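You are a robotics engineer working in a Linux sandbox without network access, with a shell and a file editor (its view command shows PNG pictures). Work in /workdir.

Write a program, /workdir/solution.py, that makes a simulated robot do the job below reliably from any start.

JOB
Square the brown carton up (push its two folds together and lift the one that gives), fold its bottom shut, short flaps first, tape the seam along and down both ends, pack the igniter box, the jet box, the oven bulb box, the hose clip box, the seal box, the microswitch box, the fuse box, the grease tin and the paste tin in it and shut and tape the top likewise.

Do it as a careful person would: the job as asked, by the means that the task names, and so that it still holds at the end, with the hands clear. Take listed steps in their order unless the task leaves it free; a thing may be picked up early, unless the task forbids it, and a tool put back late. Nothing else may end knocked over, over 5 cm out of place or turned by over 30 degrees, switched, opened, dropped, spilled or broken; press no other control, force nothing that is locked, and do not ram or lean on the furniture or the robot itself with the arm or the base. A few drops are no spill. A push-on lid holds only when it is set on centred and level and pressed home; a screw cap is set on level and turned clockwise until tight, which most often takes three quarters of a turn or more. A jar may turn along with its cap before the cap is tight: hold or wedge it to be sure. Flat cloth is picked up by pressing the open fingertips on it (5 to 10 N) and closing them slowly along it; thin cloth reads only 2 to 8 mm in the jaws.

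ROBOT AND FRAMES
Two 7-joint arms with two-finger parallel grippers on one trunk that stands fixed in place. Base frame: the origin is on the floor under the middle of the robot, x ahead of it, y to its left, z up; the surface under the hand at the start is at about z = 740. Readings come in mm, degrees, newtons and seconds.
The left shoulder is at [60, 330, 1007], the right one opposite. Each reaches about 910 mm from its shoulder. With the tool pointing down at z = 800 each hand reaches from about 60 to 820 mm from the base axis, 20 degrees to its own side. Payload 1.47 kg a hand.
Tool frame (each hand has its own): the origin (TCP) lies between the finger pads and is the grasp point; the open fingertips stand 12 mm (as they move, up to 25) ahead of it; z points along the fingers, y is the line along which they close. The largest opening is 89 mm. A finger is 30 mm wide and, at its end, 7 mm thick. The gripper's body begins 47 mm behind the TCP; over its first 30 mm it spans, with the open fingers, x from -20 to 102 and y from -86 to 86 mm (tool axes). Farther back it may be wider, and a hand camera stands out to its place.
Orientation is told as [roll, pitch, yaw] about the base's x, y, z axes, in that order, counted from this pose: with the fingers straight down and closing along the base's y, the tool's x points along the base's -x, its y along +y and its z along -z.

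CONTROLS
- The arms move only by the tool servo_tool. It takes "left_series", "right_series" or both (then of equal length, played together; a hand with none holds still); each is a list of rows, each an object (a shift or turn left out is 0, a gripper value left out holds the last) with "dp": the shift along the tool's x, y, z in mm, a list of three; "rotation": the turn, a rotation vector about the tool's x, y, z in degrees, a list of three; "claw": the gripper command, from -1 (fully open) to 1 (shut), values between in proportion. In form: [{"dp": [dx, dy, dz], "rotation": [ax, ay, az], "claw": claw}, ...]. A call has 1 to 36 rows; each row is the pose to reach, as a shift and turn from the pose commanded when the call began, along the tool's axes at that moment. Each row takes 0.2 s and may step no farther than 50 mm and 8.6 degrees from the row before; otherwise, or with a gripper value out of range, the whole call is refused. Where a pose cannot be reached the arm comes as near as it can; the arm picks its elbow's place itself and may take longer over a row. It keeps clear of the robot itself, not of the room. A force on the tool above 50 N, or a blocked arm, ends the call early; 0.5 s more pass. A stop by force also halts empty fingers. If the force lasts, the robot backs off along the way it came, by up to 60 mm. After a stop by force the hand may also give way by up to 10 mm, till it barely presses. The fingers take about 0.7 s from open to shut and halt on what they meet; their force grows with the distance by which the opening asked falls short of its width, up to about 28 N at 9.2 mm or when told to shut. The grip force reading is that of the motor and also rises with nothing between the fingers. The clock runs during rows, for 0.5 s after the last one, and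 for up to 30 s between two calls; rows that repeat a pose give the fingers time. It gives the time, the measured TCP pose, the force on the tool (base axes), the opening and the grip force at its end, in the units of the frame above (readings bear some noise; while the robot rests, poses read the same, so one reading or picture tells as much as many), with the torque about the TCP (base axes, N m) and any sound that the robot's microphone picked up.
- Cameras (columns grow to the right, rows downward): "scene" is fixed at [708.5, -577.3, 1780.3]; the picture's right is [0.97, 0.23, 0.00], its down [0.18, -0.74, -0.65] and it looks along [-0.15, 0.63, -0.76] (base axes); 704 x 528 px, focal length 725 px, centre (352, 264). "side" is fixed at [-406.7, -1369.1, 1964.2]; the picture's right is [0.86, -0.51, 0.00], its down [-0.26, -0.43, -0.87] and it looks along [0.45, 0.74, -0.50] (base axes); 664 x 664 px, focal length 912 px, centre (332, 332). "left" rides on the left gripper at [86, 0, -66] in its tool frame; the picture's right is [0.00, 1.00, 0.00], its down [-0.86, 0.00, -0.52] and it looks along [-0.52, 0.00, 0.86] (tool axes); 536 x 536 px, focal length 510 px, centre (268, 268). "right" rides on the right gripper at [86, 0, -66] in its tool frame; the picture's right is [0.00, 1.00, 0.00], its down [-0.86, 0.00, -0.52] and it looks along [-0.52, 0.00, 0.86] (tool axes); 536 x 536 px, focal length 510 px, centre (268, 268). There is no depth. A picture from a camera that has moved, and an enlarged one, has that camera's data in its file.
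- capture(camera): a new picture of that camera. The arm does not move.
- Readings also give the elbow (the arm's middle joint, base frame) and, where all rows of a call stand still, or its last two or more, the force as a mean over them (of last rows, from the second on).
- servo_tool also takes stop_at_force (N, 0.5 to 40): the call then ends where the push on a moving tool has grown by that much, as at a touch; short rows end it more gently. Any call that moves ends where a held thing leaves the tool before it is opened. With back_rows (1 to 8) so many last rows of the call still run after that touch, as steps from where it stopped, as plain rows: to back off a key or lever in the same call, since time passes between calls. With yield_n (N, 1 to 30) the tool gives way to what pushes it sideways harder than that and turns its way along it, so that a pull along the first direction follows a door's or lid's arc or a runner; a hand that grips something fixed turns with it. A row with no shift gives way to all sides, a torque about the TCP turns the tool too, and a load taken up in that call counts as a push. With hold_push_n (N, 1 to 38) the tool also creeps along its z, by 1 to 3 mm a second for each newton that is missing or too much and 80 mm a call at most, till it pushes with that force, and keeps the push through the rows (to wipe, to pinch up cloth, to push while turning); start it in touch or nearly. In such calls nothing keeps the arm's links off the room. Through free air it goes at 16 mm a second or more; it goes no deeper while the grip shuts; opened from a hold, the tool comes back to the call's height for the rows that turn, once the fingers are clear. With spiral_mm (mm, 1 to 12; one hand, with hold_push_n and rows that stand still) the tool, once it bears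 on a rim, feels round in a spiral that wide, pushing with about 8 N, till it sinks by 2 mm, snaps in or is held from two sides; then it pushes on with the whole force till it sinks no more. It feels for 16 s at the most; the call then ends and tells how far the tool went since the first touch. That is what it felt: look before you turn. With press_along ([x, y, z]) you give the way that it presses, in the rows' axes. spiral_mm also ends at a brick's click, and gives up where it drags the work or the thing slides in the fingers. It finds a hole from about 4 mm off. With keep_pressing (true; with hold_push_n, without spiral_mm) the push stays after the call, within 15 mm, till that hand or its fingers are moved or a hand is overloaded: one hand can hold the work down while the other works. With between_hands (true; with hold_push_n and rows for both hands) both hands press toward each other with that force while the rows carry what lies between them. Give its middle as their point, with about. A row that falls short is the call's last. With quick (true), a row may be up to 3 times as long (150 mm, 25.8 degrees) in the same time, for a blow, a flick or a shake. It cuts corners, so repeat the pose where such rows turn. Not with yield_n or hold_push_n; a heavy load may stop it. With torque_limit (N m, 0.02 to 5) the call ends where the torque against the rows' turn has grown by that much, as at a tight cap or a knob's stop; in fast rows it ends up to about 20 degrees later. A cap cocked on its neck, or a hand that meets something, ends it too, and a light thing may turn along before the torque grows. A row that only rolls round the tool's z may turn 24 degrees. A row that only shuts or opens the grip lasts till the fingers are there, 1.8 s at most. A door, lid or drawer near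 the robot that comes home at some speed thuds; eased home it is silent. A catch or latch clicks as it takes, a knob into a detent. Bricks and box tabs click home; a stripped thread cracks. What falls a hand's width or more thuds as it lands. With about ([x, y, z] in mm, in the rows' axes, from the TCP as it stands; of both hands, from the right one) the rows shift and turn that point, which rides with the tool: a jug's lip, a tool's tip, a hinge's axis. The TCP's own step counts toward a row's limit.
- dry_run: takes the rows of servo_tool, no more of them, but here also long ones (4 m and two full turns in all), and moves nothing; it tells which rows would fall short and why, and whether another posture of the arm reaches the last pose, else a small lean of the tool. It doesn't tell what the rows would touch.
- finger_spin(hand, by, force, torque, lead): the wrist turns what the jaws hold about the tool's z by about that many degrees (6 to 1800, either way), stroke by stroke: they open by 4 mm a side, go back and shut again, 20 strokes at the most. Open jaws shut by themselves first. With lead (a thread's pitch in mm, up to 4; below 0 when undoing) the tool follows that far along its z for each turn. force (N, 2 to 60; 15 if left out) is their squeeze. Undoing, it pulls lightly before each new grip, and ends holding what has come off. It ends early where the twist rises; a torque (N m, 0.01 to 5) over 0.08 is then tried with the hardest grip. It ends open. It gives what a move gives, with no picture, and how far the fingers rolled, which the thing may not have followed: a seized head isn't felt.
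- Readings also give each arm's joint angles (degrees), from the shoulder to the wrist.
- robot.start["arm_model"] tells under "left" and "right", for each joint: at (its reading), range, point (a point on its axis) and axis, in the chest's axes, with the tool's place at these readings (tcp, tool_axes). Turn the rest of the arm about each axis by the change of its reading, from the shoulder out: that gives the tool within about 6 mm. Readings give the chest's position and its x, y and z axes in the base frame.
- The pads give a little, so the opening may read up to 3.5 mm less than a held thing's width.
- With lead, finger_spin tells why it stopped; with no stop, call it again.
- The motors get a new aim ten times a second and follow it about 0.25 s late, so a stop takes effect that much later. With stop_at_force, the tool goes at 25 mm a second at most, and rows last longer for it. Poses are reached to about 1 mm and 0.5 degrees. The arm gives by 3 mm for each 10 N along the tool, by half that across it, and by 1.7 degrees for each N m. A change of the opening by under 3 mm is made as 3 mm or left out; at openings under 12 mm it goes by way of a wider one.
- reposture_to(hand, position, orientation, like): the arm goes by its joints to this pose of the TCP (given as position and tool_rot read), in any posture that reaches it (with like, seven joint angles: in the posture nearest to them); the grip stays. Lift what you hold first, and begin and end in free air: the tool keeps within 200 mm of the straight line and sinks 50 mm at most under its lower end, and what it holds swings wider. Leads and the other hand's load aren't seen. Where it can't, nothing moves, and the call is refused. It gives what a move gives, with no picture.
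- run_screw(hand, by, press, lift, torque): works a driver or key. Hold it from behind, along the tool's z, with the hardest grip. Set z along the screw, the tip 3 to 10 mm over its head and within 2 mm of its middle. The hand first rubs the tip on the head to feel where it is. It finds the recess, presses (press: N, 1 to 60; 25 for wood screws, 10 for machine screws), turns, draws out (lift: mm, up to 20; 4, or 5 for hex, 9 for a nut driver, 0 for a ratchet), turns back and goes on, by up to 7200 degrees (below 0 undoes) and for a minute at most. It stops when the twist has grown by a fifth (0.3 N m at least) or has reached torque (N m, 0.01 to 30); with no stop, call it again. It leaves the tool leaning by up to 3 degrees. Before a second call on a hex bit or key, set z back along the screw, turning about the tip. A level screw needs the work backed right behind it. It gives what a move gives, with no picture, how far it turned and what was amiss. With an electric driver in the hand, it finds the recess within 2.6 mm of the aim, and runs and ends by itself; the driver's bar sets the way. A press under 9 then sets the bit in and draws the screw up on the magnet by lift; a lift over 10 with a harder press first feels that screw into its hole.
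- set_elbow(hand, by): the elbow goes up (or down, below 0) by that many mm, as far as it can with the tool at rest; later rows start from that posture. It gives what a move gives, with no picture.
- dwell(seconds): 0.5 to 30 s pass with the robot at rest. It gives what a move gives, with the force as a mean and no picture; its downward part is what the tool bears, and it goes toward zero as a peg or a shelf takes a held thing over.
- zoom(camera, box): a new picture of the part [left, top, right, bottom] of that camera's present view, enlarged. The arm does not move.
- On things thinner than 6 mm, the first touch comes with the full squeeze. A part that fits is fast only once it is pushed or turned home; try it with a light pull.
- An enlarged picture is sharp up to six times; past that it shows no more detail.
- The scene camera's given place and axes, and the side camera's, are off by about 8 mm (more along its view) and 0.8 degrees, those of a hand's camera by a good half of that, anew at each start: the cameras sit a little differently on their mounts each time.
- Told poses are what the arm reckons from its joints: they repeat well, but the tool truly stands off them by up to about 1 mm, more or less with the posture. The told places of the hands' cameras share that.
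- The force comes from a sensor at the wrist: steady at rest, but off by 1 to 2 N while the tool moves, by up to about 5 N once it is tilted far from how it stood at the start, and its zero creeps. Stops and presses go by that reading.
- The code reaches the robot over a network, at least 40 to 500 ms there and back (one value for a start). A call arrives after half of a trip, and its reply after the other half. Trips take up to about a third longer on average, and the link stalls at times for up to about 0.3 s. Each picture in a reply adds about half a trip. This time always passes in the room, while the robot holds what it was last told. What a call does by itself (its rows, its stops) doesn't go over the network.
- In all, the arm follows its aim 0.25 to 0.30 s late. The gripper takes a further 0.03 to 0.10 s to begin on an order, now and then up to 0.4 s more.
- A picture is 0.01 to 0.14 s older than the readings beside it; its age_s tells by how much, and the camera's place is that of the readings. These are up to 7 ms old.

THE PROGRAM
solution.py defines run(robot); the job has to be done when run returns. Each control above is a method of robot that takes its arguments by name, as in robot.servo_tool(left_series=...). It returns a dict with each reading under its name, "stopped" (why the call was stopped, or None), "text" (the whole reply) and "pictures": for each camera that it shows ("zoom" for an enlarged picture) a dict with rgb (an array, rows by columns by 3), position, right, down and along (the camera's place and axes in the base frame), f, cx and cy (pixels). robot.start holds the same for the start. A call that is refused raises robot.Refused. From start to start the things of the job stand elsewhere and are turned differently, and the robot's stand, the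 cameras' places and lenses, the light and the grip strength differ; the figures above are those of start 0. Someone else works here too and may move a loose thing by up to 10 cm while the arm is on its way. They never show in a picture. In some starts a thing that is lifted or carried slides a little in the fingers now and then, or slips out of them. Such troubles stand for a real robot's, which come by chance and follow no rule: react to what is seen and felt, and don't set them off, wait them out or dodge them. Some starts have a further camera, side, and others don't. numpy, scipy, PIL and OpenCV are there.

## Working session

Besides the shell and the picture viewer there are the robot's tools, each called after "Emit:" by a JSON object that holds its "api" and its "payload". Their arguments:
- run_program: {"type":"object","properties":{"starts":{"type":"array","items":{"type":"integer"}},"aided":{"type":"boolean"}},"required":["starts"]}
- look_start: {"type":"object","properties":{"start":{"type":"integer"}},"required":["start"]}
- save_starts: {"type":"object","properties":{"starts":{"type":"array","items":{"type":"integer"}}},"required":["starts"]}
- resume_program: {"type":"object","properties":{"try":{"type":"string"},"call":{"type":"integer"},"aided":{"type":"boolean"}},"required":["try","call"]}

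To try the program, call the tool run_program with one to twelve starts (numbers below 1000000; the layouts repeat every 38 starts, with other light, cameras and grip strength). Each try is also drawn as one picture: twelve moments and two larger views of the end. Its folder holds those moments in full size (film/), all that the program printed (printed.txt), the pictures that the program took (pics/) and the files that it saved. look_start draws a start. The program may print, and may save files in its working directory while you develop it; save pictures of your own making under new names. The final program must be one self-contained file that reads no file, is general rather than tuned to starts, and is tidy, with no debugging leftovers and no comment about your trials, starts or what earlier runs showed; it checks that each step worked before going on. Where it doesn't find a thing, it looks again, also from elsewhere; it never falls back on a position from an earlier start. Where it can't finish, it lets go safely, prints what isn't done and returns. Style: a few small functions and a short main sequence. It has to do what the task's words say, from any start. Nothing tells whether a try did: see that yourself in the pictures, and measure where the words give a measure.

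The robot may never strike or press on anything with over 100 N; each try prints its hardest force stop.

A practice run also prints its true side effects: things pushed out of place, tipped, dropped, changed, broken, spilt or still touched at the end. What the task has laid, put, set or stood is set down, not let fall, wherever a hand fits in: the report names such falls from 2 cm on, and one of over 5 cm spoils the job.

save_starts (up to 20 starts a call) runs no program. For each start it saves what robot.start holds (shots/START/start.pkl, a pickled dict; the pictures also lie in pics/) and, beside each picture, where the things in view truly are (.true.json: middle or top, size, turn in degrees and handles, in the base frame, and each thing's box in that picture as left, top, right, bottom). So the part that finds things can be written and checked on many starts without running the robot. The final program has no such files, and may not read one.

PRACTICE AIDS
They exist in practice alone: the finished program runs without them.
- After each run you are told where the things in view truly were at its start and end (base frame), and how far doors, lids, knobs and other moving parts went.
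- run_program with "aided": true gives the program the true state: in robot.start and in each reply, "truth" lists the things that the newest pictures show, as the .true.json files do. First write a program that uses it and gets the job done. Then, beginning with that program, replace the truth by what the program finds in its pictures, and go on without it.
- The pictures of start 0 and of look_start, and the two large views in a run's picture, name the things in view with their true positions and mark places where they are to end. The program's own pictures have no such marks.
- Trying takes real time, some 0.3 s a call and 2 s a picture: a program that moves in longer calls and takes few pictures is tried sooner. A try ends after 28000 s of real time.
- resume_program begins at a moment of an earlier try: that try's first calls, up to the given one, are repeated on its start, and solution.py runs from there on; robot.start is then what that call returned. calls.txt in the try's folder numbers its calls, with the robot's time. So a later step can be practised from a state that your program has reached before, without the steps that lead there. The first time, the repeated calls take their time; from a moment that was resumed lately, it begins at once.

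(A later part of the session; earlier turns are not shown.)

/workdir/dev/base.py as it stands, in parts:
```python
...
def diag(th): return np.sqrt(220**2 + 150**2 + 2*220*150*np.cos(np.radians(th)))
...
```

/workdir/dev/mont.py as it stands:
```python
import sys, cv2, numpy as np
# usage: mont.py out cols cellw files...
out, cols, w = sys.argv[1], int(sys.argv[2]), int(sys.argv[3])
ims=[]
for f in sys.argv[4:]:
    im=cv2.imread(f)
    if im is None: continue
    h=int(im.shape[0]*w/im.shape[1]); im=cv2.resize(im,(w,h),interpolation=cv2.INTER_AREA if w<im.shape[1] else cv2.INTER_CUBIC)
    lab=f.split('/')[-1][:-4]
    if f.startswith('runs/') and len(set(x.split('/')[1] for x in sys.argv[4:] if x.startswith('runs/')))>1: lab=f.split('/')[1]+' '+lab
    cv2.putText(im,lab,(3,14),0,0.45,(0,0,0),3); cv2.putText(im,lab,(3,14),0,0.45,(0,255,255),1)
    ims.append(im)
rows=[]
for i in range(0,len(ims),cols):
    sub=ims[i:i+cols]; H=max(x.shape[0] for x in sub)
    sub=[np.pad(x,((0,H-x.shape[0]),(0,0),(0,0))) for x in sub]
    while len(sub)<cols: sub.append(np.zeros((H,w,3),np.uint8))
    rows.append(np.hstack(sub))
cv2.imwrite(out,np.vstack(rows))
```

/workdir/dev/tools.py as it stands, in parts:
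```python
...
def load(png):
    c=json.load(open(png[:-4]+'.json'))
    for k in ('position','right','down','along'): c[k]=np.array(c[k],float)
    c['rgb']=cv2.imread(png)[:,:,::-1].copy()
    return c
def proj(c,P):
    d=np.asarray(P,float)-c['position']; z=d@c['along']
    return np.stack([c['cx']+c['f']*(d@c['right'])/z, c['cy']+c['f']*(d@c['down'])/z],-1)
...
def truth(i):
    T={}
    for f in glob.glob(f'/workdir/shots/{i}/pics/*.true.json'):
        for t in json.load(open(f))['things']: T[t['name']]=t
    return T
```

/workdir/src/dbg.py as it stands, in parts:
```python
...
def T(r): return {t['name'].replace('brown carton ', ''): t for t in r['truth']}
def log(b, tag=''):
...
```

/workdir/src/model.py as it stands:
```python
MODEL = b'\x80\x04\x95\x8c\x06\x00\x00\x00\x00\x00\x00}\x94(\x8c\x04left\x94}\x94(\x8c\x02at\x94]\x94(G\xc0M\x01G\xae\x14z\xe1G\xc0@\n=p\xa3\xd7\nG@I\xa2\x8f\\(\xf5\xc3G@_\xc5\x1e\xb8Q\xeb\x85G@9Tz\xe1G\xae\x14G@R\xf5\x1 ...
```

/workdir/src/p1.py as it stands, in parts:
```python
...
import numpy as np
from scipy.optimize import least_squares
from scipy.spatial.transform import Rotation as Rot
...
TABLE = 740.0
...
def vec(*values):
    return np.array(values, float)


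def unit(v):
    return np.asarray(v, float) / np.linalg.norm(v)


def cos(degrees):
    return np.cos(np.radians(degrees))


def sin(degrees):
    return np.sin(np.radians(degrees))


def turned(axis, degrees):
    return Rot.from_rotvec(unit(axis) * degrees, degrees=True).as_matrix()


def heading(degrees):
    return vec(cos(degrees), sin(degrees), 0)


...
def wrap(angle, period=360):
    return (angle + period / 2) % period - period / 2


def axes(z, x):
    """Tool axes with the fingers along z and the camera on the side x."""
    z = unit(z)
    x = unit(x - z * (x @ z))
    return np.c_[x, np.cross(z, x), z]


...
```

View /workdir/v/a.png

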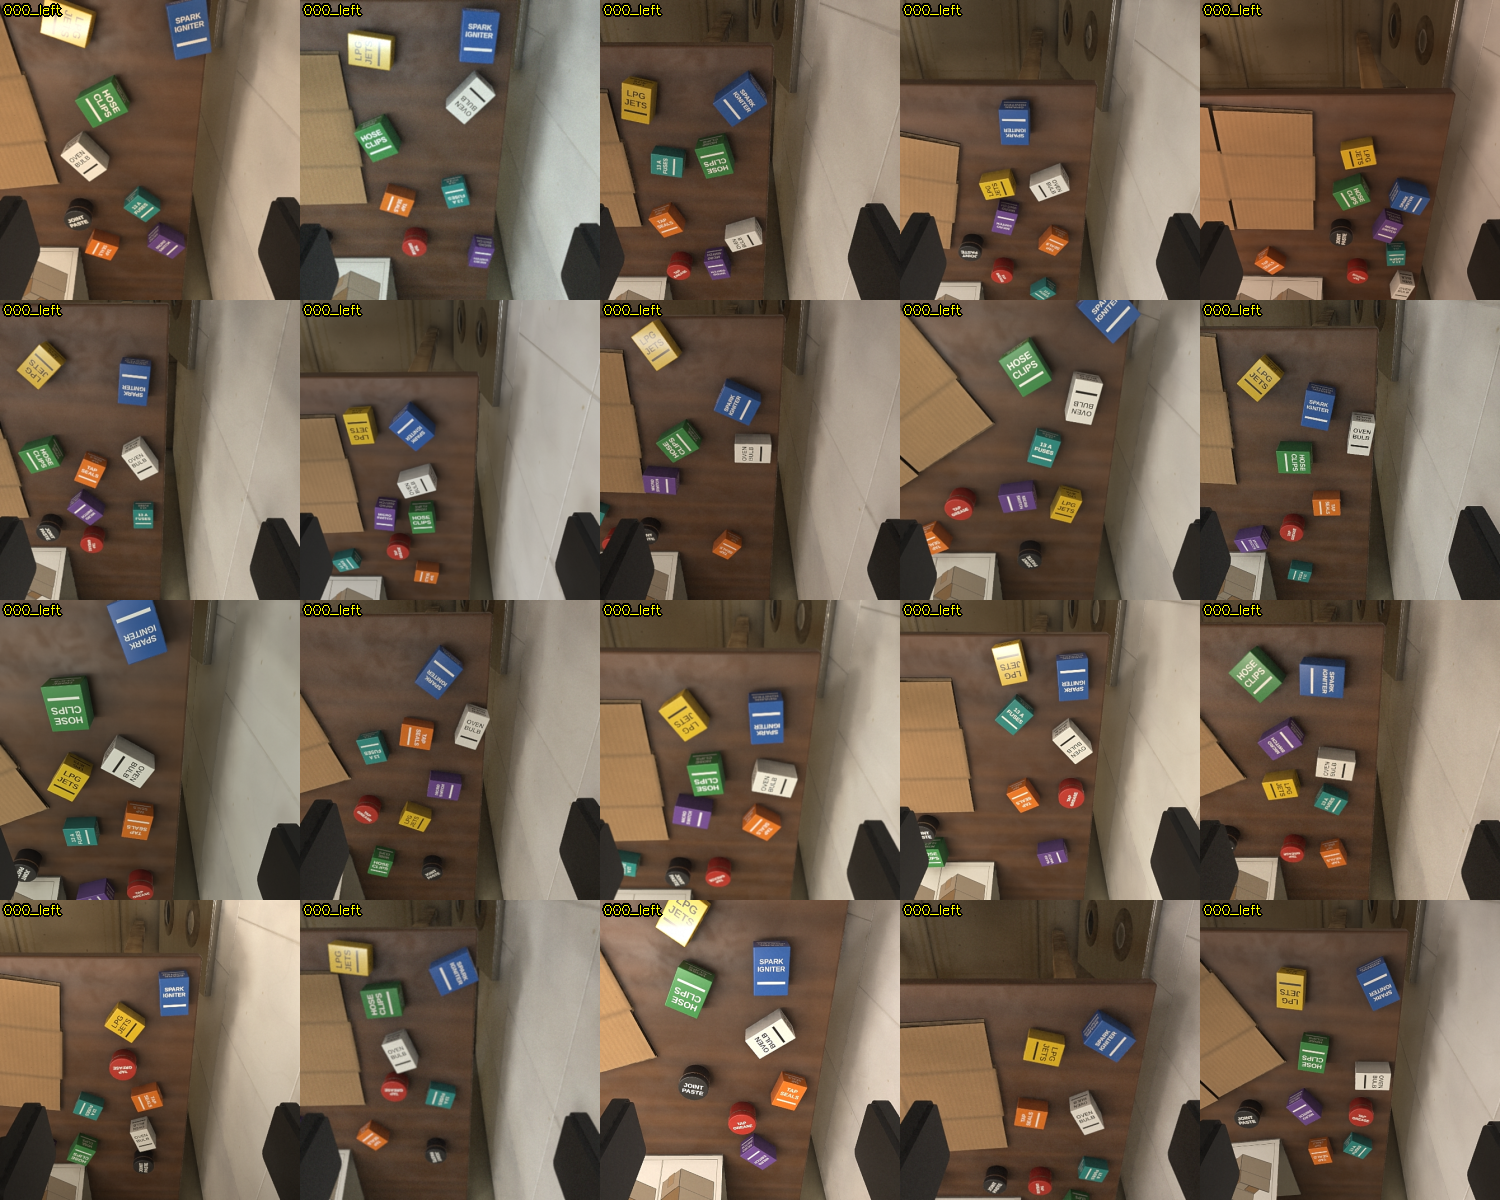

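```bash
cd /workdir
cat > dev/col.py <<'E'
import sys; sys.path.insert(0,'/workdir/dev')
from tools import *
import collections
S=collections.defaultdict(list)
H={'igniter box':36,'jet box':28,'oven bulb box':34,'hose clip box':32,'seal box':26,'microswitch box':30,'fuse box':24,'grease tin':32,'paste tin':32}
for i in range(38):
  for cam in ('left','right'):
    f=f'shots/{i}/pics/000_{cam}.png'; c=load(f); T={t['name']:t for t in json.load(open(f[:-4]+'.true.json'))['things']}
    im=cv2.GaussianBlur(c['rgb'],(0,0),0.8)
    def samp(n,P,r):
        g=np.stack(np.meshgrid(np.linspace(-r,r,9),np.linspace(-r,r,9),[0]),-1).reshape(-1,3)+P
        uv=proj(c,g).astype(int)
        if uv.min()<0 or uv.max()>535 or (uv[:,1].max()>330 and abs(uv[:,0]-268).max()>170): return
        m=np.median(im[uv[:,1],uv[:,0]],0); h=cv2.cvtColor(np.float32(m[None,None]/255),cv2.COLOR_RGB2HSV)[0,0]
        S[n].append([(h[0]+30)%360-30,h[1],h[2]])
    for n,t in T.items():
        if n in H: samp(n,np.r_[t['centre'][:2],740+H[n]],13)
        if n=='brown carton':
            samp(n,np.r_[t['centre'][:2],752],40)
            e=np.array([np.cos(np.radians(t['yaw'])),np.sin(np.radians(t['yaw'])),0]); samp('table',np.r_[t['centre'][:2],740]+np.cross(e,[0,0,1])*-160+75*e,15)
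        if n=='red tape gun':
            R=Rot.from_euler('z',t['yaw'],degrees=True).as_matrix(); P=np.r_[t['centre'][:2],0]
            samp('handle',P+R@[-90,-18.5,784],4); samp('hub',P+R@[34.5,9.5,794],15); samp('roll',P+R@[34.5,55,794],3)
np.set_printoptions(precision=2,suppress=True,linewidth=200)
for n,v in S.items():
    v=np.array(v); print(f'{n:16s}',len(v),*[np.percentile(v[:,k],[0,10,50,90,100]) for k in range(3)])
E
python3 dev/col.py; python3 dev/mont.py v/a.png 4 380 $(for i in 0 1 5 10 ; do ls shots/$i/pics/*right.png; done) $(ls runs/041_start20/pics/*right.png | tail -3) $(ls runs/041_start20/pics/*left.png | tail -1); cat shots/0/pics/000_left.json
```

```text
igniter box      36 [214.44 218.15 219.77 222.76 228.29] [0.33 0.37 0.5  0.57 0.61] [0.46 0.5  0.56 0.65 0.72]
jet box          32 [37.38 41.09 45.42 49.32 56.42] [0.21 0.29 0.76 0.81 0.85] [0.69 0.7  0.8  0.91 1.  ]
oven bulb box    37 [ 27.5   34.82  40.71  54.59 120.  ] [0.02 0.06 0.12 0.18 0.31] [0.69 0.73 0.82 0.92 0.98]
hose clip box    34 [ 89.45  99.43 111.15 118.84 135.6 ] [0.2  0.26 0.34 0.43 0.46] [0.42 0.49 0.56 0.64 0.71]
seal box         35 [19.73 22.25 23.38 24.63 25.14] [0.56 0.61 0.7  0.77 0.8 ] [0.71 0.74 0.81 0.89 0.96]
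microswitch box  30 [ 22.86 267.26 279.09 292.5  325.53] [0.22 0.3  0.36 0.42 0.49] [0.33 0.43 0.5  0.6  0.67]
fuse box         31 [149.3  156.73 164.73 170.16 174.25] [0.33 0.36 0.42 0.46 0.58] [0.41 0.46 0.52 0.56 0.66]
paste tin        26 [19.35 22.31 36.33 46.15 54.  ] [0.09 0.11 0.17 0.33 0.44] [0.22 0.26 0.32 0.43 0.5 ]
table            32 [22.5  23.08 25.27 26.67 26.81] [0.42 0.46 0.5  0.54 0.55] [0.29 0.32 0.35 0.39 0.43]
grease tin       30 [ 4.66  5.32  5.89  6.73 12.  ] [0.59 0.67 0.71 0.74 0.78] [0.56 0.63 0.67 0.75 0.83]
brown carton     19 [28.57 29.48 32.05 32.82 34.29] [0.42 0.44 0.47 0.52 0.52] [0.48 0.5  0.55 0.6  0.64]
hub              3 [5.2  5.24 5.42 5.96 6.1 ] [0.67 0.68 0.72 0.72 0.72] [0.69 0.69 0.69 0.77 0.78]
roll             3 [26.93 27.29 28.72 29.37 29.53] [0.72 0.72 0.73 0.75 0.76] [0.64 0.64 0.66 0.68 0.68]
{"position": [362.1, 457.1, 1097.6], "right": [0.0015, 1.0, 0.0052], "down": [0.8565, -0.0039, 0.5162], "along": [0.5162, 0.0037, -0.8565], "f": 510.3, "cx": 268.0, "cy": 268.0, "age_s": 0.029}
```

View /workdir/v/a.png

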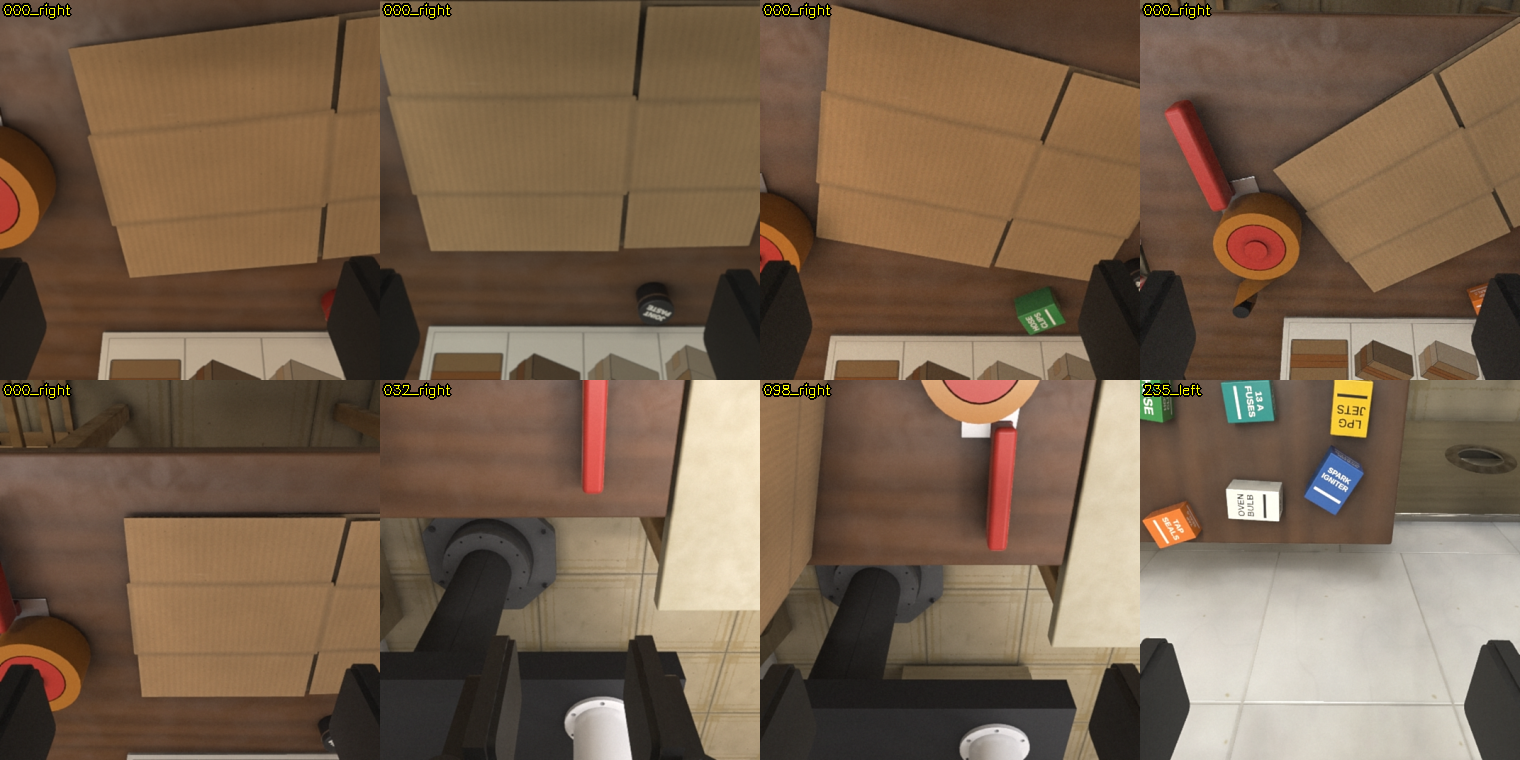

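```bash
cd /workdir; cat > src/p2.py <<'E'

# ---------------------------------------------------------------- the things of the job

# A colour is a range of hue, of saturation and of brightness.
TAN, ORANGE = ((24, 42), (0.3, 0.62), (0.4, 1)), ((14, 36), (0.6, 1), (0.42, 1))
RED, RED_OR_ORANGE = ((-12, 13), (0.5, 1), (0.2, 1)), ((-12, 36), (0.6, 1), (0.35, 1))

# Width, length and height; the slot in the carton as a, c and the height on which the item stands.
# The carton's ends stay low, as the short flaps swing deep into it when they are folded.
Item = collections.namedtuple("Item", "size slot colour")
ITEMS = {
    "igniter box": Item((40, 55, 36), (22, -46, 6), ((200, 245), (0.22, 1), (0.1, 1))),
    "jet box": Item((36, 50, 28), (-39, 48, 7), ((36, 66), (0.5, 1), (0.3, 1))),
    "oven bulb box": Item((34, 56, 34), (26, 48, 6), ((-20, 340), (0, 0.3), (0.45, 1))),
    "hose clip box": Item((42, 52, 32), (31, 2, 7), ((75, 143), (0.18, 1), (0.1, 1))),
    "seal box": Item((38, 48, 26), (-43, -46, 7), ((14, 30), (0.6, 1), (0.42, 1))),
    "microswitch box": Item((36, 54, 30), (-34, 2, 7), ((250, 335), (0.18, 1), (0.1, 1))),
    "fuse box": Item((36, 46, 24), (12, -47, 43), ((143, 198), (0.22, 1), (0.1, 1))),
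    "grease tin": Item((44, 44, 32), (0, -1, 39), RED),
    "paste tin": Item((44, 44, 32), (13, 47, 41), ((-20, 340), (0, 0.33), (0, 0.3))),
}

LONG, WIDE, HIGH, FLAP, CARD = 220.0, 150.0, 101.0, 75.0, 3.6   # between the creases; the card's thickness
HALF_LONG, HALF_WIDE = LONG / 2 + CARD, WIDE / 2 + CARD         # outside
BOTTOM_UP, UPRIGHT = FLAP + HIGH + 2.8, HIGH + CARD             # height of the shut face over the table

# A form of the carton: which way it stands, and the angles of the short and long flaps above and below.
Form = collections.namedtuple("Form", "stand upper lower")
OPEN, SPREAD, HALF_SHUT, SHUT = (0, 0), (0, -61), (90, 50), (90, 90)
FLAT = Form("flat", OPEN, OPEN)

# Points of the tape gun as it lies: x from the handle to the roller, z up, origin in its middle.
GUN_HEIGHT = 29.0
ROLLER, ROLLER_RADIUS = vec(141.5, -50.5, 0), 12.0
BLADE, HANDLE = vec(130, -24, 0), vec(-56, -18.5, 3)


# A shape is a list of upright prisms, each an array of its base's and its top's corners, standing on z = 0.

def slab(corner, u, v, w):
    base = corner + np.array([0 * u, u, u + v, v])
    return np.array([base, base + w])


def drum(centre, radius, height):
    base = centre + radius * np.array([heading(angle) for angle in range(0, 360, 15)])
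    return np.array([base, base + height * Z])


def item_shape(name):
    width, length, height = ITEMS[name].size
    if "tin" in name:
        return [drum(0, width / 2, height)]
    return [slab(vec(-width / 2, -length / 2, 0), width * X, length * Y, height * Z)]


def gun_shape():
    return [drum(vec(34.5, 9.5, 5), 54.5, 48), drum(vec(34.5, 9.5, 53), 37, 1), drum(ROLLER + 5 * Z, ROLLER_RADIUS, 48),
            slab(vec(-154, -29.5, GUN_HEIGHT - 15), 120 * X, 22 * Y, 30 * Z)]


def carton_shape(form):
    """The carton with its seam along x, or, if it is flat or on end, with its upper flaps toward -x."""
    side = WIDE * heading(2 if form.stand == "flat" else 90)
    corners = np.array([0 * X, LONG * X, LONG * X + side, side]) - (LONG * X + side) / 2
    panels = []
    for k in range(4):
        run = corners[(k + 1) % 4] - corners[k]
        along, out = unit(run), np.cross(unit(run), Z)
        panels.append(slab(corners[k] - HIGH / 2 * Z, run, HIGH * Z, CARD * out))
        for up, angles in ((Z, form.upper), (-Z, form.lower)):
            angle = angles[1 - k % 2]
            hinge = corners[k] + 3 * along + CARD / 2 * out + (HIGH / 2 - CARD * (k % 2)) * up
            thick = CARD * (out * cos(angle) + up * sin(angle))
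            panels.append(slab(hinge - thick / 2, run - 6 * along, FLAP * (up * cos(angle) - out * sin(angle)), thick))
    panels = np.array(panels) @ {"flat": np.c_[-Z, X, -Y] @ np.diag([1, 1, 1]), "on end": np.c_[-Z, Y, X]}.get(form.stand, np.eye(3))
    return list(panels - panels[..., 2].min() * Z)


# ---------------------------------------------------------------- seeing

LENS, SIGHT = vec(86, 0, -66), unit(vec(-0.52, 0, 0.86))    # a hand's camera in its tool frame
Match = collections.namedtuple("Match", "score place")      # a place is x, y and yaw


def put(points, place):
    return points @ turned(Z, place[2]).T + vec(place[0], place[1], TABLE)


def outline(shape, eye, spacing):
    """Points on those edges of a shape that can be seen from eye, and the edges' directions."""
    edges = [(ring[k - 1], ring[k]) for prism in shape for ring in prism for k in range(len(ring))]
    edges += [pair for prism in shape if prism.shape[1] == 4 for pair in zip(*prism)]
    first, last = np.array(edges).transpose(1, 0, 2)
    lengths = np.linalg.norm(last - first, axis=1)
    marks = np.arange(spacing / 2, lengths.sum(), spacing)
    edge = np.searchsorted(lengths.cumsum(), marks)
    directions = ((last - first) / lengths[:, None])[edge]
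    points = last[edge] - directions * (lengths.cumsum()[edge] - marks)[:, None]
    seen = np.ones(len(points), bool)
    for base, top in shape:
        rise, anchors = top[0] - base[0], np.r_[base, base[:1], top[:1]]
        normals = np.r_[np.cross(base - np.roll(base, 1, 0), rise), [rise, rise]]
        normals /= np.linalg.norm(normals, axis=1)[:, None] * np.sign(
            np.sum(normals * (anchors - (base + top).mean(0) / 2), axis=1))[:, None]
        outside, rate = points @ normals.T - np.sum(normals * anchors, axis=1) + 0.3, (eye - points) @ normals.T + 1e-9
        seen &= np.where(rate < 0, -outside / rate, 0).max(1).clip(0) >= np.where(rate > 0, -outside / rate, 1).min(1)
    return points[seen], directions[seen]


class View:
    """A hand camera's picture. mount is the camera's error: a shift in mm and a turn in degrees, in its own axes."""

    def __init__(self, picture, mount):
        self.mount, self.position, self.focus = mount, vec(*picture["position"]), picture["f"]
        self.frame = np.array([picture[key] for key in ("right", "down", "along")], float).T
        self.centre = vec(picture["cx"], picture["cy"]) - 0.5
        rgb = cv2.GaussianBlur(np.float32(picture["rgb"]) / 255, (0, 0), 0.9)
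        self.hsv = cv2.cvtColor(rgb, cv2.COLOR_RGB2HSV)
        self.hsv[..., 0] = (self.hsv[..., 0] + 20) % 360 - 20
        slopes = np.gradient(np.log(rgb + 0.1), axis=(1, 0))
        energy = [sum(((cos(angle) * slopes[0] + sin(angle) * slopes[1]) ** 2).transpose(2, 0, 1))
                  for angle in range(0, 180, 15)]
        self.edges = np.sqrt(np.float32(energy - 3 * np.roll(energy, 6, 0)).clip(0))   # by the direction across them
        self.rgb = picture["rgb"]  #D

    def project(self, points, mount=None):
        mount = self.mount if mount is None else mount
        local = ((points - self.position) @ self.frame - mount[:3]) @ Rot.from_rotvec(mount[3:], degrees=True).as_matrix()
        return self.centre + self.focus * local[..., :2] / local[..., 2:].clip(20)

    def coloured(self, colour):
        return np.float32(cv2.inRange(self.hsv, *np.transpose(colour).astype(float)) > 0)

    def sample(self, layers, layer, pixels, beyond):
        """The layers' values at pixels; beyond stands in for what lies off the picture."""
        column, row = np.moveaxis(pixels.round().astype(int), -1, 0)
        height, width = layers.shape[1:]
        inside = (column > 2) & (column < width - 3) & (row > 2) & (row < height - 3)
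        return np.where(inside, layers[layer, row.clip(0, height - 1), column.clip(0, width - 1)], beyond)

    def trace(self, shape, place, spacing):
        """A placed shape's visible edge points, the direction across each in the picture, and its layer of edges."""
        points, directions = outline(shape, (self.position - put(0 * Z, place)) @ turned(Z, place[2]), spacing)
        run = self.project(put(points + directions, place)) - self.project(put(points, place))
        angles = np.degrees(np.arctan2(run[:, 0], -run[:, 1]))
        return points, np.c_[cos(angles), sin(angles)], (angles / 15).round().astype(int) % 12

    def search(self, shape, colour, guess, reach, swing, blur):
        """Tries places within reach mm and swing degrees of guess, blur pixels apart; returns the best, spread out."""
        middles = np.concatenate([np.broadcast_to(prism.mean((0, 1)), prism.shape).reshape(-1, 3) for prism in shape])
        corners = np.concatenate([prism.reshape(-1, 3) for prism in shape])
        inner = np.r_[0.25 * corners + 0.75 * middles, 0.7 * corners + 0.3 * middles]
        outer = (corners - corners.mean(0)) * (1.7, 1.7, 1) + corners.mean(0)
        step = blur * np.linalg.norm(put(corners.mean(0), guess) - self.position) / self.focus
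        radius = np.linalg.norm(corners[:, :2], axis=1).max()
        shifts = np.array([(x, y, 0) for x, y in itertools.product(*[ticks(reach, step)] * 2)])[:, None]
        marks = np.array([cv2.blur(cv2.dilate(edges / (edges + 0.04), np.ones((blur, blur))), (blur, blur)) for edges in self.edges])
        likeness = cv2.blur(self.coloured(colour), (blur, blur))[None]
        scores, yaws = [], guess[2] + ticks(swing, np.degrees(step / radius))
        for yaw in yaws:
            place = vec(*guess[:2], yaw)
            points, _, layer = self.trace(shape, place, radius / 10)
            scores.append(sum(weight * self.sample(*maps, self.project(put(local, place) + shifts), 0.25).mean(1)
                              for weight, maps, local in ((1, (marks, layer), points), (0.5, (likeness, 0), inner),
                                                          (-0.3, (likeness, 0), outer))))
        best = []
        for index in np.argsort(-np.max(scores, 0))[:300]:
            place = vec(*guess[:2] + shifts[index, 0, :2], yaws[np.argmax(scores, 0)[index]])
            if len(best) < 3 and all(np.hypot(*(place - other.place)[:2]) > 2.5 * step for other in best):
                best.append(Match(np.max(scores, 0)[index], place))
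        return best, step, np.degrees(step / radius)

    def snap(self, shape, place, span):
        """Pairs points of the shape's edges with the strongest edge within span pixels; tells how far off these lie."""
        radius = max(np.linalg.norm(prism[..., :2], axis=-1).max() for prism in shape)
        points, across, layer = self.trace(shape, place, radius / 25)
        offsets, pixels = np.arange(-span, span + 0.1, 0.25), self.project(put(points, place))
        probes = pixels[:, None] + offsets[:, None] * across[:, None]
        strength = map_coordinates(self.edges, [layer[:, None] + 0 * offsets, probes[..., 1], probes[..., 0]], order=1)
        strength = gaussian_filter1d(strength, 3, axis=1, mode="nearest")
        peak = (strength * np.exp(-(offsets / span) ** 2 / 2))[:, 1:-1] * (np.diff(np.sign(np.diff(strength)), axis=1) < 0)
        found = peak.max(1) > 0.015
        return points[found], across[found], probes[found, peak[found].argmax(1) + 1]

    def find(self, shape, colour, guess, reach, swing):
        """The place near guess where the shape matches the picture best."""
        rough, step, turn = self.search(shape, colour, guess, reach, swing, 11)
        finer = [self.search(shape, colour, match.place, step * 1.3, min(swing, max(turn * 1.3, 8)), 3)[0][0] for match in rough]
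        place = max(finer, key=lambda match: match.score).place
        place = polish([self], shape, place)[0]
        return Match(self.search(shape, colour, place, 0, 0, 3)[0][0].score, place)


def ticks(span, step):
    return np.linspace(-span, span, 2 * int(np.ceil(span / step)) + 1)


def polish(views, shape, place):
    """Fits the shape's place to the edges near it; from several views also the mount that makes them agree."""
    for span in (3, 2):
        pairs = [view.snap(shape, place, span) for view in views]

        def misses(change):
            return np.concatenate([np.sum((view.project(put(points, place + change)) - pixels) * across, axis=1)
                                   for view, (points, across, pixels) in zip(views, pairs)] + [change / 20])
        place = place + least_squares(misses, np.zeros(3), loss="cauchy", f_scale=0.7).x
    return place, None
E
sed -i 's/^from scipy.optimize import least_squares/from scipy.ndimage import gaussian_filter1d, map_coordinates\nfrom scipy.optimize import least_squares/' src/p1.py
cat > dev/per.py <<'E'
import sys, json, time; sys.path.insert(0,'/workdir/dev')
import tools
exec(open('/workdir/src/p1.py').read()+open('/workdir/src/p2.py').read())
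np.set_printoptions(precision=1,suppress=True,linewidth=200)
def draw(view, fits, crop=None, k=2):
    im=cv2.resize(view.rgb[:,:,::-1],None,fx=k,fy=k,interpolation=cv2.INTER_CUBIC)
    for shape,place in fits:
        r=max(np.linalg.norm(p[..., :2], axis=-1).max() for p in shape)
        for u,v in (view.project(put(view.trace(shape,place,r/25)[0],place))+0.5)*k-0.5: cv2.circle(im,(int(round(u)),int(round(v))),1,(0,255,0),-1)
    return im
def things(f): return {t['name']:t for t in json.load(open(f[:-4]+'.true.json'))['things']}
E
cat > dev/t1.py <<'E'
from per import *
ims=[]
for i in (10,20):
    f=f'/workdir/shots/{i}/pics/000_right.png'; v=View(tools.load(f),np.zeros(6)); T=things(f); c=tools.truth(i)['brown carton']
    e=heading(c['yaw']); true=vec(*(vec(*c['centre'])+75*e)[:2], c['yaw']-90)
    t=time.time(); m=v.find(carton_shape(FLAT),TAN,vec(550,75,180),220,60); print(i,m,m.place-true,time.time()-t); fits=[(carton_shape(FLAT),m.place)]
    g=tools.truth(i)['red tape gun']; true=vec(*g['centre'][:2],g['yaw'])
    t=time.time(); m=v.find(gun_shape(),RED_OR_ORANGE,true+[30,-40,10],120,40); print(i,m,m.place-true,time.time()-t); fits.append((gun_shape(),m.place))
    ims.append(draw(v,fits))
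cv2.imwrite('/workdir/v/a.png',np.hstack(ims)[:900])
E
cd dev; OMP_NUM_THREADS=1 python3 t1.py
```

```text
10 Match(score=np.float32(0.7084464), place=array([532.6, 157.1, 211.9])) [ 15.7 -21.7 357.9] 3.5926647186279297Traceback (most recent call last):
  File "/workdir/dev/t1.py", line 7, in <module>
    g=tools.truth(i)['red tape gun']; true=vec(*g['centre'][:2],g['yaw'])
      ~~~~~~~~~~~~~~^^^^^^^^^^^^^^^^
KeyError: 'red tape gun'
```

View /workdir/v/a.png

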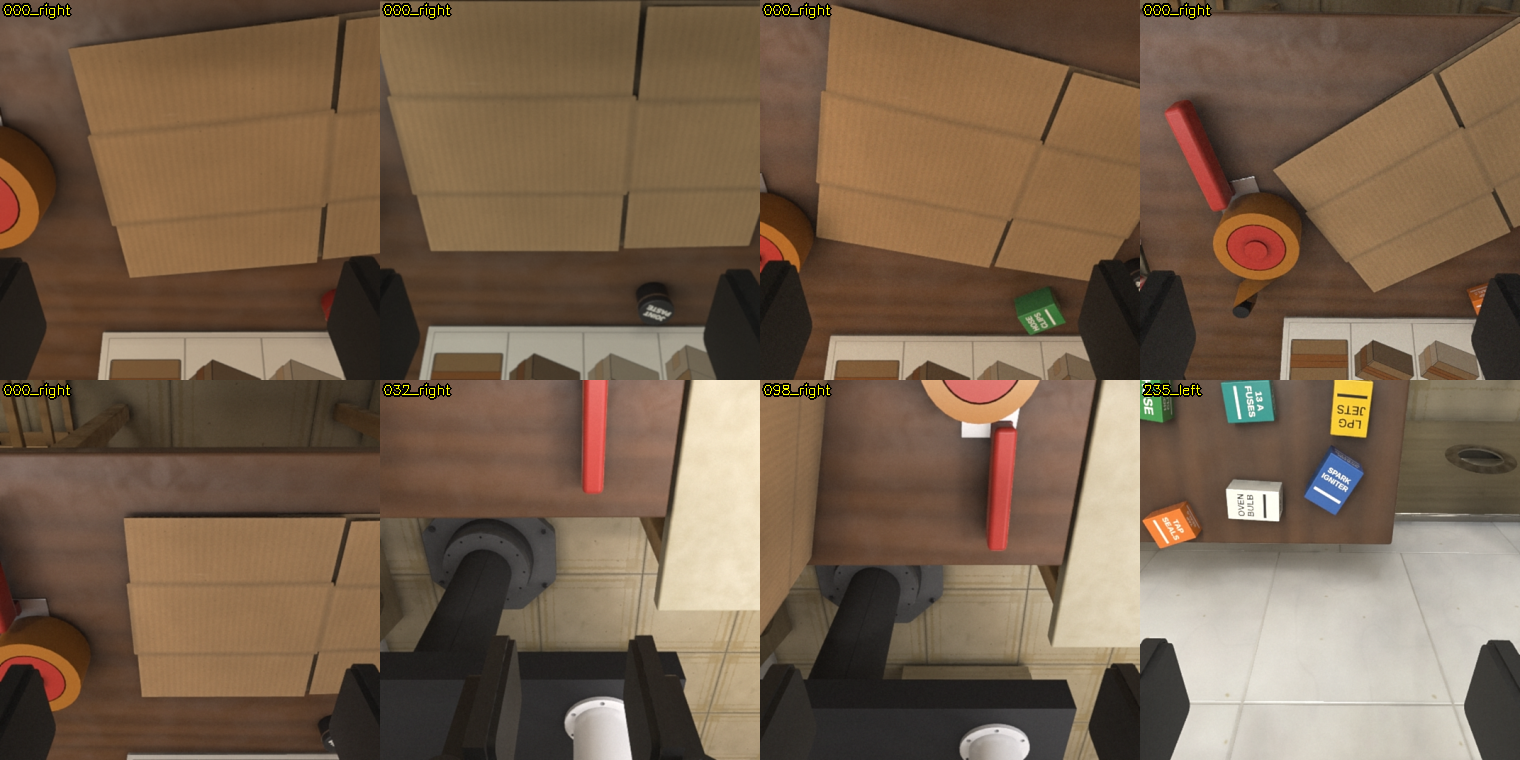

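```bash
cd /workdir; sed -i 's/{"flat": np.c_\[-Z, X, -Y\] @ np.diag(\[1, 1, 1\]), /{"flat": np.c_[Z, X, Y], /' src/p2.py; cd dev; python3 - <<'E'
import tools
print([i for i in range(38) if 'red tape gun' in tools.truth(i)])
print([i for i in range(38) if 'red tape gun' in {t['name'] for t in tools.json.load(open(f'/workdir/shots/{i}/pics/000_right.true.json'))['things']}])
print(list(tools.truth(10)))
E
sed -i "s/g=tools.truth(i)\['red tape gun'\];/g=tools.truth(i).get('red tape gun',dict(centre=[480,-120],yaw=20));/; s/in (10,20)/in (10,5)/" t1.py; OMP_NUM_THREADS=1 python3 t1.py
```

```text
[8, 14, 21, 23]
[8, 14, 21, 23]
['brown carton', 'igniter box', 'brown carton inside', 'jet box', 'oven bulb box', 'hose clip box', 'seal box', 'microswitch box', 'fuse box', 'grease tin', 'paste tin', 'brown carton back bottom flap', 'brown carton left top flap', 'brown carton left wall', 'brown carton front bottom flap', 'brown carton back wall']
10 Match(score=np.float32(0.85293216), place=array([520.5, 177.3, 213. ])) [  3.6  -1.5 359. ] 3.773897886276245
10 Match(score=np.float32(1.1427273), place=array([573.7, -84.6,  12.8])) [93.7 35.4 -7.2] 0.843346118927002
5 Match(score=np.float32(0.91760606), place=array([563.6,  56.3, 166.4])) [ -1.5  -2.7 359.4] 5.561453104019165
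5 Match(score=np.float32(0.49574542), place=array([ 600.2, -197.8,   -0.3])) [120.2 -77.8 -20.3] 0.8834128379821777
```

View /workdir/v/a.png

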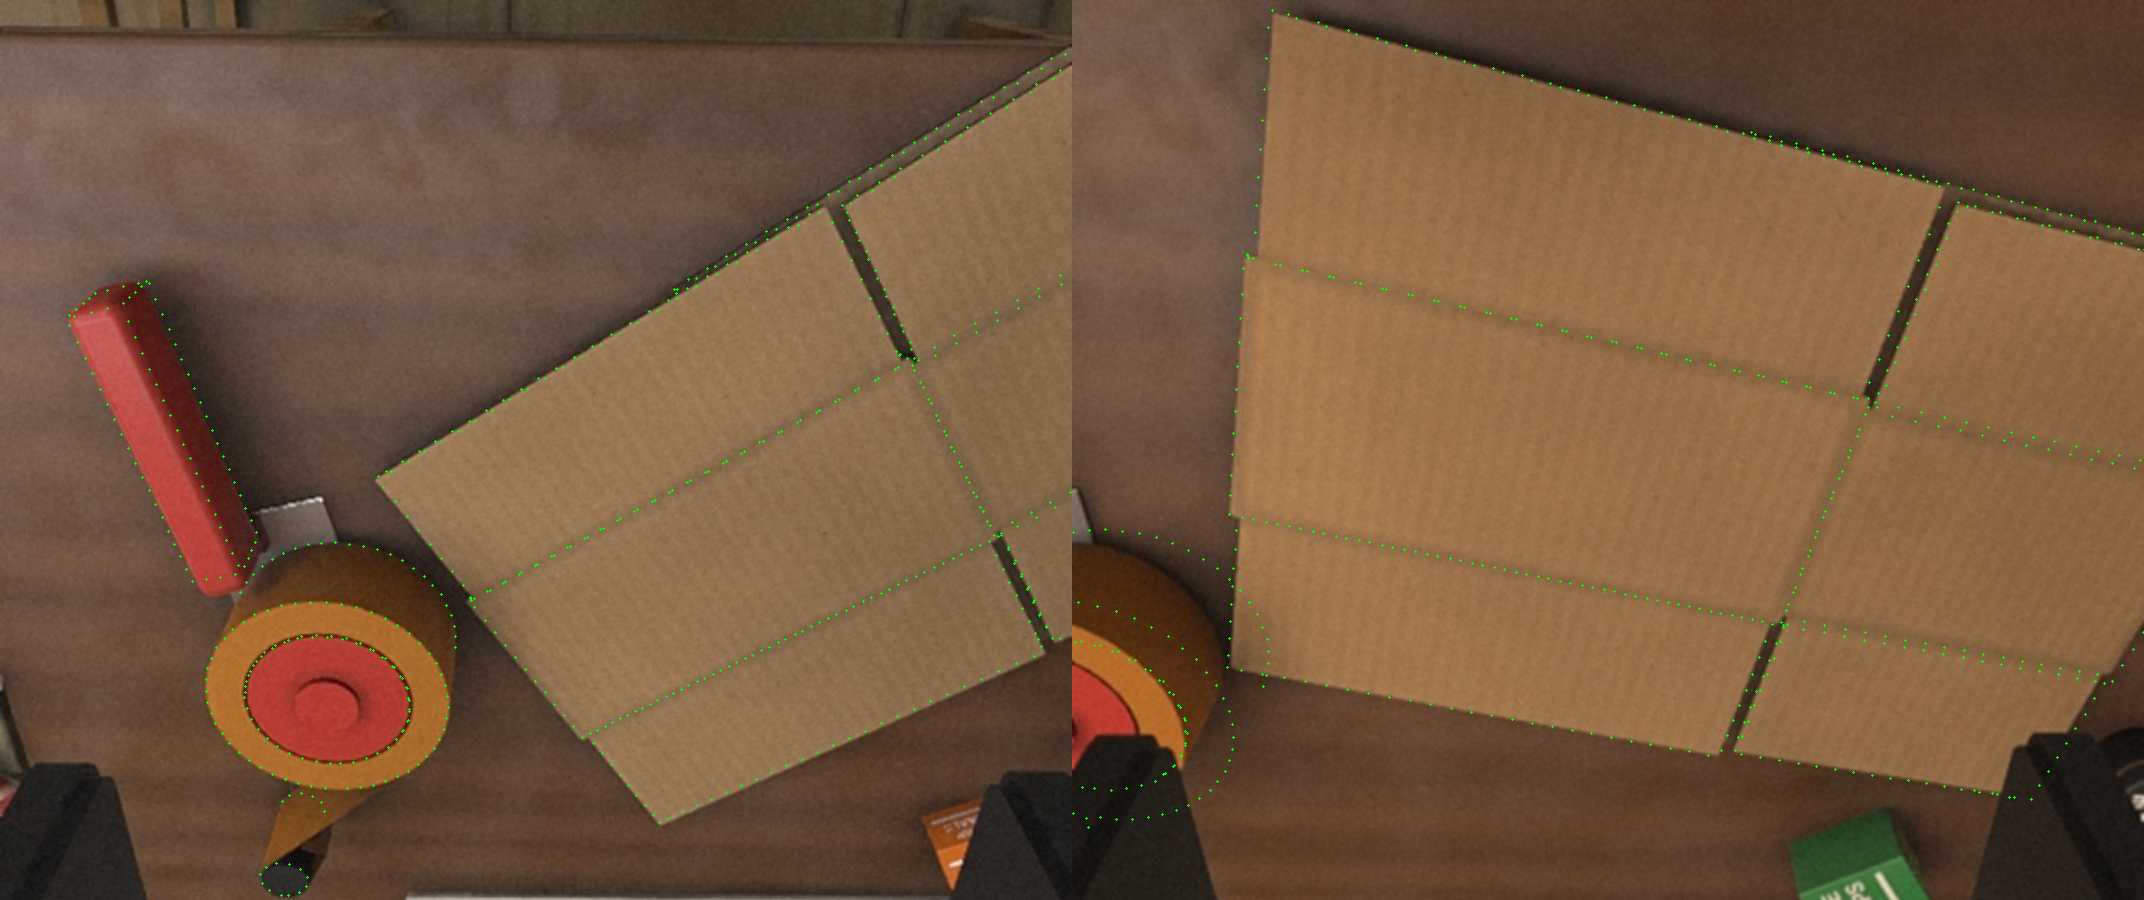

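```bash
cd /workdir/dev; cat > t2.py <<'E'
from per import *
import collections
S=collections.defaultdict(list); t0=time.time()
for i in range(int(sys.argv[1]),38,2):
    f=f'/workdir/shots/{i}/pics/000_left.png'; c=tools.load(f); v=View(c,np.zeros(6)); T=tools.truth(i)
    mid=tools.onz(c,268,300,755); R={}
    for n in ITEMS:
        m=v.find(item_shape(n),ITEMS[n].colour,vec(mid[0],mid[1]-60,0),230,0 if 'tin' in n else 90)
        if n in T:
            e=m.place-vec(*T[n]['centre'][:2],T[n]['yaw']); e[2]=0 if 'tin' in n else wrap(e[2],180)
            uv=tools.proj(c,vec(*T[n]['centre'])); vis=uv.min()>25 and uv.max()<515 and not(uv[1]>340 and abs(uv[0]-268)>170) and abs(vec(*T[n]['centre'][:2])-[mid[0],mid[1]-60]).max()<230
        else: e=vec(99,99,0); vis=False
        R[n]=m.score,e,vis
    off=np.median([e[:2] for s,e,vis in R.values() if vis],0)
    for n,(s,e,vis) in R.items():
        e[:2]-=off; good=np.hypot(*e[:2])<8
        if good: S[n].append((s,*e))
        if (vis and not good) or (good and (np.hypot(*e[:2])>3 or abs(e[2])>4)) or (not good and s>0.6): print(i,n,'vis' if vis else 'hid','%.2f'%s,e)
for n,v in S.items():
    v=np.array(v); print(f'{n:16s}',len(v),(np.percentile(v[:,0],[0,20,50,100])*100),v[:,1:].std(0))
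print(time.time()-t0)
E
export OMP_NUM_THREADS=1; python3 t2.py 0 > ../v/o0 & python3 t2.py 1 > ../v/o1; wait; cat ../v/o0 ../v/o1
```

```text
0 jet box vis 0.76 [357.6   6.2  -3.6]
0 grease tin hid 0.72 [-40.8 135.4   0. ]
0 paste tin vis 0.99 [-2.8  1.4  0. ]
2 jet box hid 0.72 [192.6 -49.1  43.5]
2 seal box hid 0.69 [-54.6 105.8  75.9]
2 paste tin hid 0.80 [-32.7  87.7   0. ]
4 microswitch box hid 0.83 [-190.8  285.3  -11.9]
4 fuse box hid 0.70 [-184.5  204.4  -13.5]
4 paste tin vis 1.13 [-2.6  2.4  0. ]
6 oven bulb box hid 0.87 [-188.   -44.3   -6.4]
6 grease tin hid 0.78 [-119.6  -31.1    0. ]
8 seal box hid 0.79 [-170.7  -66.5  -89.3]
8 paste tin hid 0.74 [-165.   182.7    0. ]
10 igniter box hid 0.96 [-4.8  1.9 -0.5]
10 oven bulb box vis 1.25 [-4.7  1.4 -0.3]
10 hose clip box vis 1.22 [-4.2  0.   0.8]
10 seal box hid 0.81 [ 3.8 -4.4  0. ]
10 grease tin vis 1.22 [ 2.  -3.6  0. ]
10 paste tin vis 1.11 [ 4.5 -0.7  0. ]
12 igniter box vis 0.99 [-3.9  1.8 -1.4]
12 hose clip box vis 1.16 [-3.7 -0.7  0.6]
12 seal box vis 1.20 [ 4.2  1.3 -1.2]
12 microswitch box hid 0.82 [-257.4  -10.5   35.3]
12 fuse box vis 1.24 [ 4.5 -1.4 -0.5]
12 paste tin hid 0.99 [ 8.3 -6.1  0. ]
14 fuse box hid 0.85 [ 0.9  3.2 86.7]
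14 grease tin vis 1.21 [ 5.4 -0.8  0. ]
14 paste tin vis 1.06 [ 4.6 -1.7  0. ]
18 jet box vis 0.96 [ 3.7 -1.8  0.5]
18 hose clip box vis 1.06 [0.  4.6 5.2]
18 microswitch box hid 0.78 [-176.   213.2  -44. ]
18 paste tin vis 1.09 [-5.   0.6  0. ]
20 microswitch box hid 1.20 [-4.2 -0.8 -0.2]
20 grease tin hid 1.21 [-4.1 -2.   0. ]
20 paste tin hid 0.88 [-3.2  5.2  0. ]
24 igniter box hid 0.92 [-30.   -8.8 -10.6]
24 jet box vis 1.35 [-4.3  0.   0. ]
24 oven bulb box vis 1.23 [-3.3  0.2 -0.4]
24 microswitch box hid 1.18 [ 3.  -1.1  0.9]
24 fuse box vis 1.17 [ 1.6 -3.1 -0.1]
26 seal box hid 0.73 [-64.8 278.8 -54.3]
26 paste tin vis 1.13 [-3.4  0.7  0. ]
28 igniter box hid 0.61 [ 301.4 -113.3  -43.6]
28 jet box hid 0.76 [338.4 -37.1  -5.1]
28 grease tin hid 0.71 [196.2  53.6   0. ]
30 igniter box hid 0.68 [ 86.9 243.6  67.5]
30 jet box hid 0.73 [ 36.2 123.   36.2]
30 seal box hid 0.71 [-93.4 109.1  79.5]
30 fuse box hid 0.74 [78.7 41.1  8.6]
32 igniter box vis 1.30 [-4.1 -0.6 -1.3]
32 microswitch box hid 0.79 [-196.8  222.6  -35.4]
34 igniter box vis 1.18 [ 3.3 -2.2  1.5]
34 jet box hid 0.76 [104.6 137.1 -41.3]
34 hose clip box hid 0.74 [  4.6   7.9 -88. ]
34 fuse box vis 1.27 [-4.8  1.2  0.4]
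34 grease tin vis 1.21 [-5.4  2.7  0. ]
36 igniter box vis 1.04 [-3.6 -0.7  0.4]
36 jet box hid 0.75 [229.6 123.4 -37.3]
36 microswitch box hid 0.78 [-166.6  281.2  -33.9]
igniter box      16 [ 96.3 104.  117.9 131.8] [2.3 1.3 0.8]
oven bulb box    18 [110.6 122.3 129.7 136.4] [1.5 0.8 0.6]
hose clip box    17 [105.8 115.9 120.  131.2] [1.7 1.2 1.4]
seal box         15 [ 80.6 106.  110.6 121. ] [1.9 1.6 0.7]
microswitch box  14 [ 98.2 111.9 117.8 126.2] [1.5 0.7 0.5]
fuse box         17 [ 84.8 117.3 119.7 129.6] [ 2.   1.4 20.5]
paste tin        16 [ 82.6  95.4 106.1 118.1] [2.6 1.9 0. ]
grease tin       16 [ 93.6 110.8 119.4 125.3] [2.4 1.4 0. ]
jet box          13 [ 96.3 129.6 130.3 137.6] [1.9 1.  0.7]
69.72361183166504
1 igniter box vis 1.15 [-4.2  0.5 -0.7]
1 jet box vis 0.77 [237.4   8.3 -11.2]
1 oven bulb box vis 1.31 [-3.9  0.3  0.6]
1 grease tin vis 1.19 [ 3.4 -1.4  0. ]
1 paste tin hid 0.79 [ 3.4 -5.1  0. ]
3 paste tin hid 0.70 [-215.4  232.6    0. ]
5 hose clip box hid 0.79 [-326.8  222.4   55.4]
5 fuse box hid 0.80 [-226.2  -65.8   31.5]
5 grease tin hid 0.90 [-14.2   0.4   0. ]
5 paste tin vis 1.10 [-4.2  1.3  0. ]
7 seal box vis 1.07 [ 6.7 -3.   0.1]
9 fuse box hid 0.80 [ 88.5 246.6  81.2]
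9 grease tin hid 0.67 [-232.4  164.     0. ]
11 fuse box hid 0.87 [-341.5  126.1  -81.8]
11 paste tin hid 0.81 [-250.   212.1    0. ]
13 paste tin hid 0.77 [-154.1 -195.6    0. ]
15 hose clip box hid 0.97 [ -0.4   9.8 -30. ]
15 microswitch box vis 1.25 [ 5.4 -0.6  1. ]
15 paste tin hid 0.78 [ 0.1 -3.6  0. ]
17 microswitch box hid 0.85 [-44.2 209.4  65.7]
17 paste tin hid 1.03 [-4.5 -2.1  0. ]
19 igniter box vis 1.24 [ 3.8  0.6 -0.1]
19 jet box vis 0.79 [242.8 130.2  17.1]
19 hose clip box vis 1.13 [ 2.4  1.9 -0.4]
19 microswitch box vis 1.19 [-3.1 -1.3 -0.6]
19 fuse box hid 0.84 [-102.3  289.2   43.2]
19 paste tin vis 0.90 [-2.1  2.3  0. ]
21 hose clip box hid 0.78 [-392.2   26.2   80.5]
21 microswitch box hid 0.83 [-170.3  293.3   56.4]
21 grease tin hid 0.74 [-14.9  -0.1   0. ]
21 paste tin hid 0.89 [-162.2 -104.3    0. ]
23 oven bulb box hid 1.02 [ -3.7   2.  -13.1]
23 microswitch box hid 0.79 [-167.7    7.8  -62.3]
23 paste tin hid 0.77 [-147.3  -13.     0. ]
25 grease tin hid 0.66 [-221.2  192.1    0. ]
27 jet box vis 1.36 [ 3.3  1.5 -0.6]
27 oven bulb box vis 1.19 [ 1.4  2.8 -0.6]
27 hose clip box hid 0.78 [-185.5  158.3    2.3]
27 grease tin hid 1.25 [-2.9 -3.6  0. ]
27 paste tin vis 1.15 [-2.9 -1.6  0. ]
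29 jet box vis 1.36 [-3.1  0.1 -1.6]
29 microswitch box hid 1.08 [ 0.6 -3.6  0.2]
29 grease tin hid 0.78 [-227.6  -37.8    0. ]
31 seal box hid 0.82 [-381.8   68.2  -31.4]
31 microswitch box hid 0.81 [-157.3   25.4   43.3]
31 paste tin hid 0.74 [-154.3 -146.1    0. ]
33 igniter box vis 1.28 [-3.1  0.4 -2. ]
33 jet box vis 1.11 [ 4.7  0.5 -1.4]
33 oven bulb box vis 0.78 [-18.3 -96.6  75.3]
33 seal box hid 0.82 [ 51.8 263.9 -31.3]
33 fuse box vis 1.06 [ 3.7  1.3 -0.1]
33 grease tin vis 1.21 [ 3.3 -2.1  0. ]
33 paste tin vis 0.77 [-3.  -0.4  0. ]
35 jet box hid 1.07 [  1.4  -1.1 -72.9]
35 microswitch box hid 0.85 [-265.3   45.6   24.9]
35 fuse box hid 0.83 [-217.4  -28.8  -35.9]
35 grease tin hid 0.79 [-194.2  146.6    0. ]
37 fuse box hid 1.16 [-7.   3.   1.9]
igniter box      19 [109.6 115.1 118.5 130.5] [1.8 0.9 1. ]
oven bulb box    18 [102.1 126.2 131.9 136.2] [1.5 1.  3.1]
hose clip box    15 [105.5 113.2 122.9 132.7] [1.4 0.9 0.4]
seal box         17 [104.7 111.5 115.1 126.7] [1.8 1.2 0.4]
microswitch box  14 [107.8 113.2 118.4 130.1] [1.9 1.1 0.6]
fuse box         14 [106.4 115.7 119.8 127. ] [2.4 1.2 0.9]
grease tin       13 [118.5 118.9 120.9 125.1] [1.8 1.2 0. ]
paste tin        13 [ 76.9  83.8 102.7 114.9] [2.1 2.  0. ]
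jet box          17 [ 94.3 105.7 130.8 137. ] [ 1.8  0.8 17.1]
60.93974328041077
```

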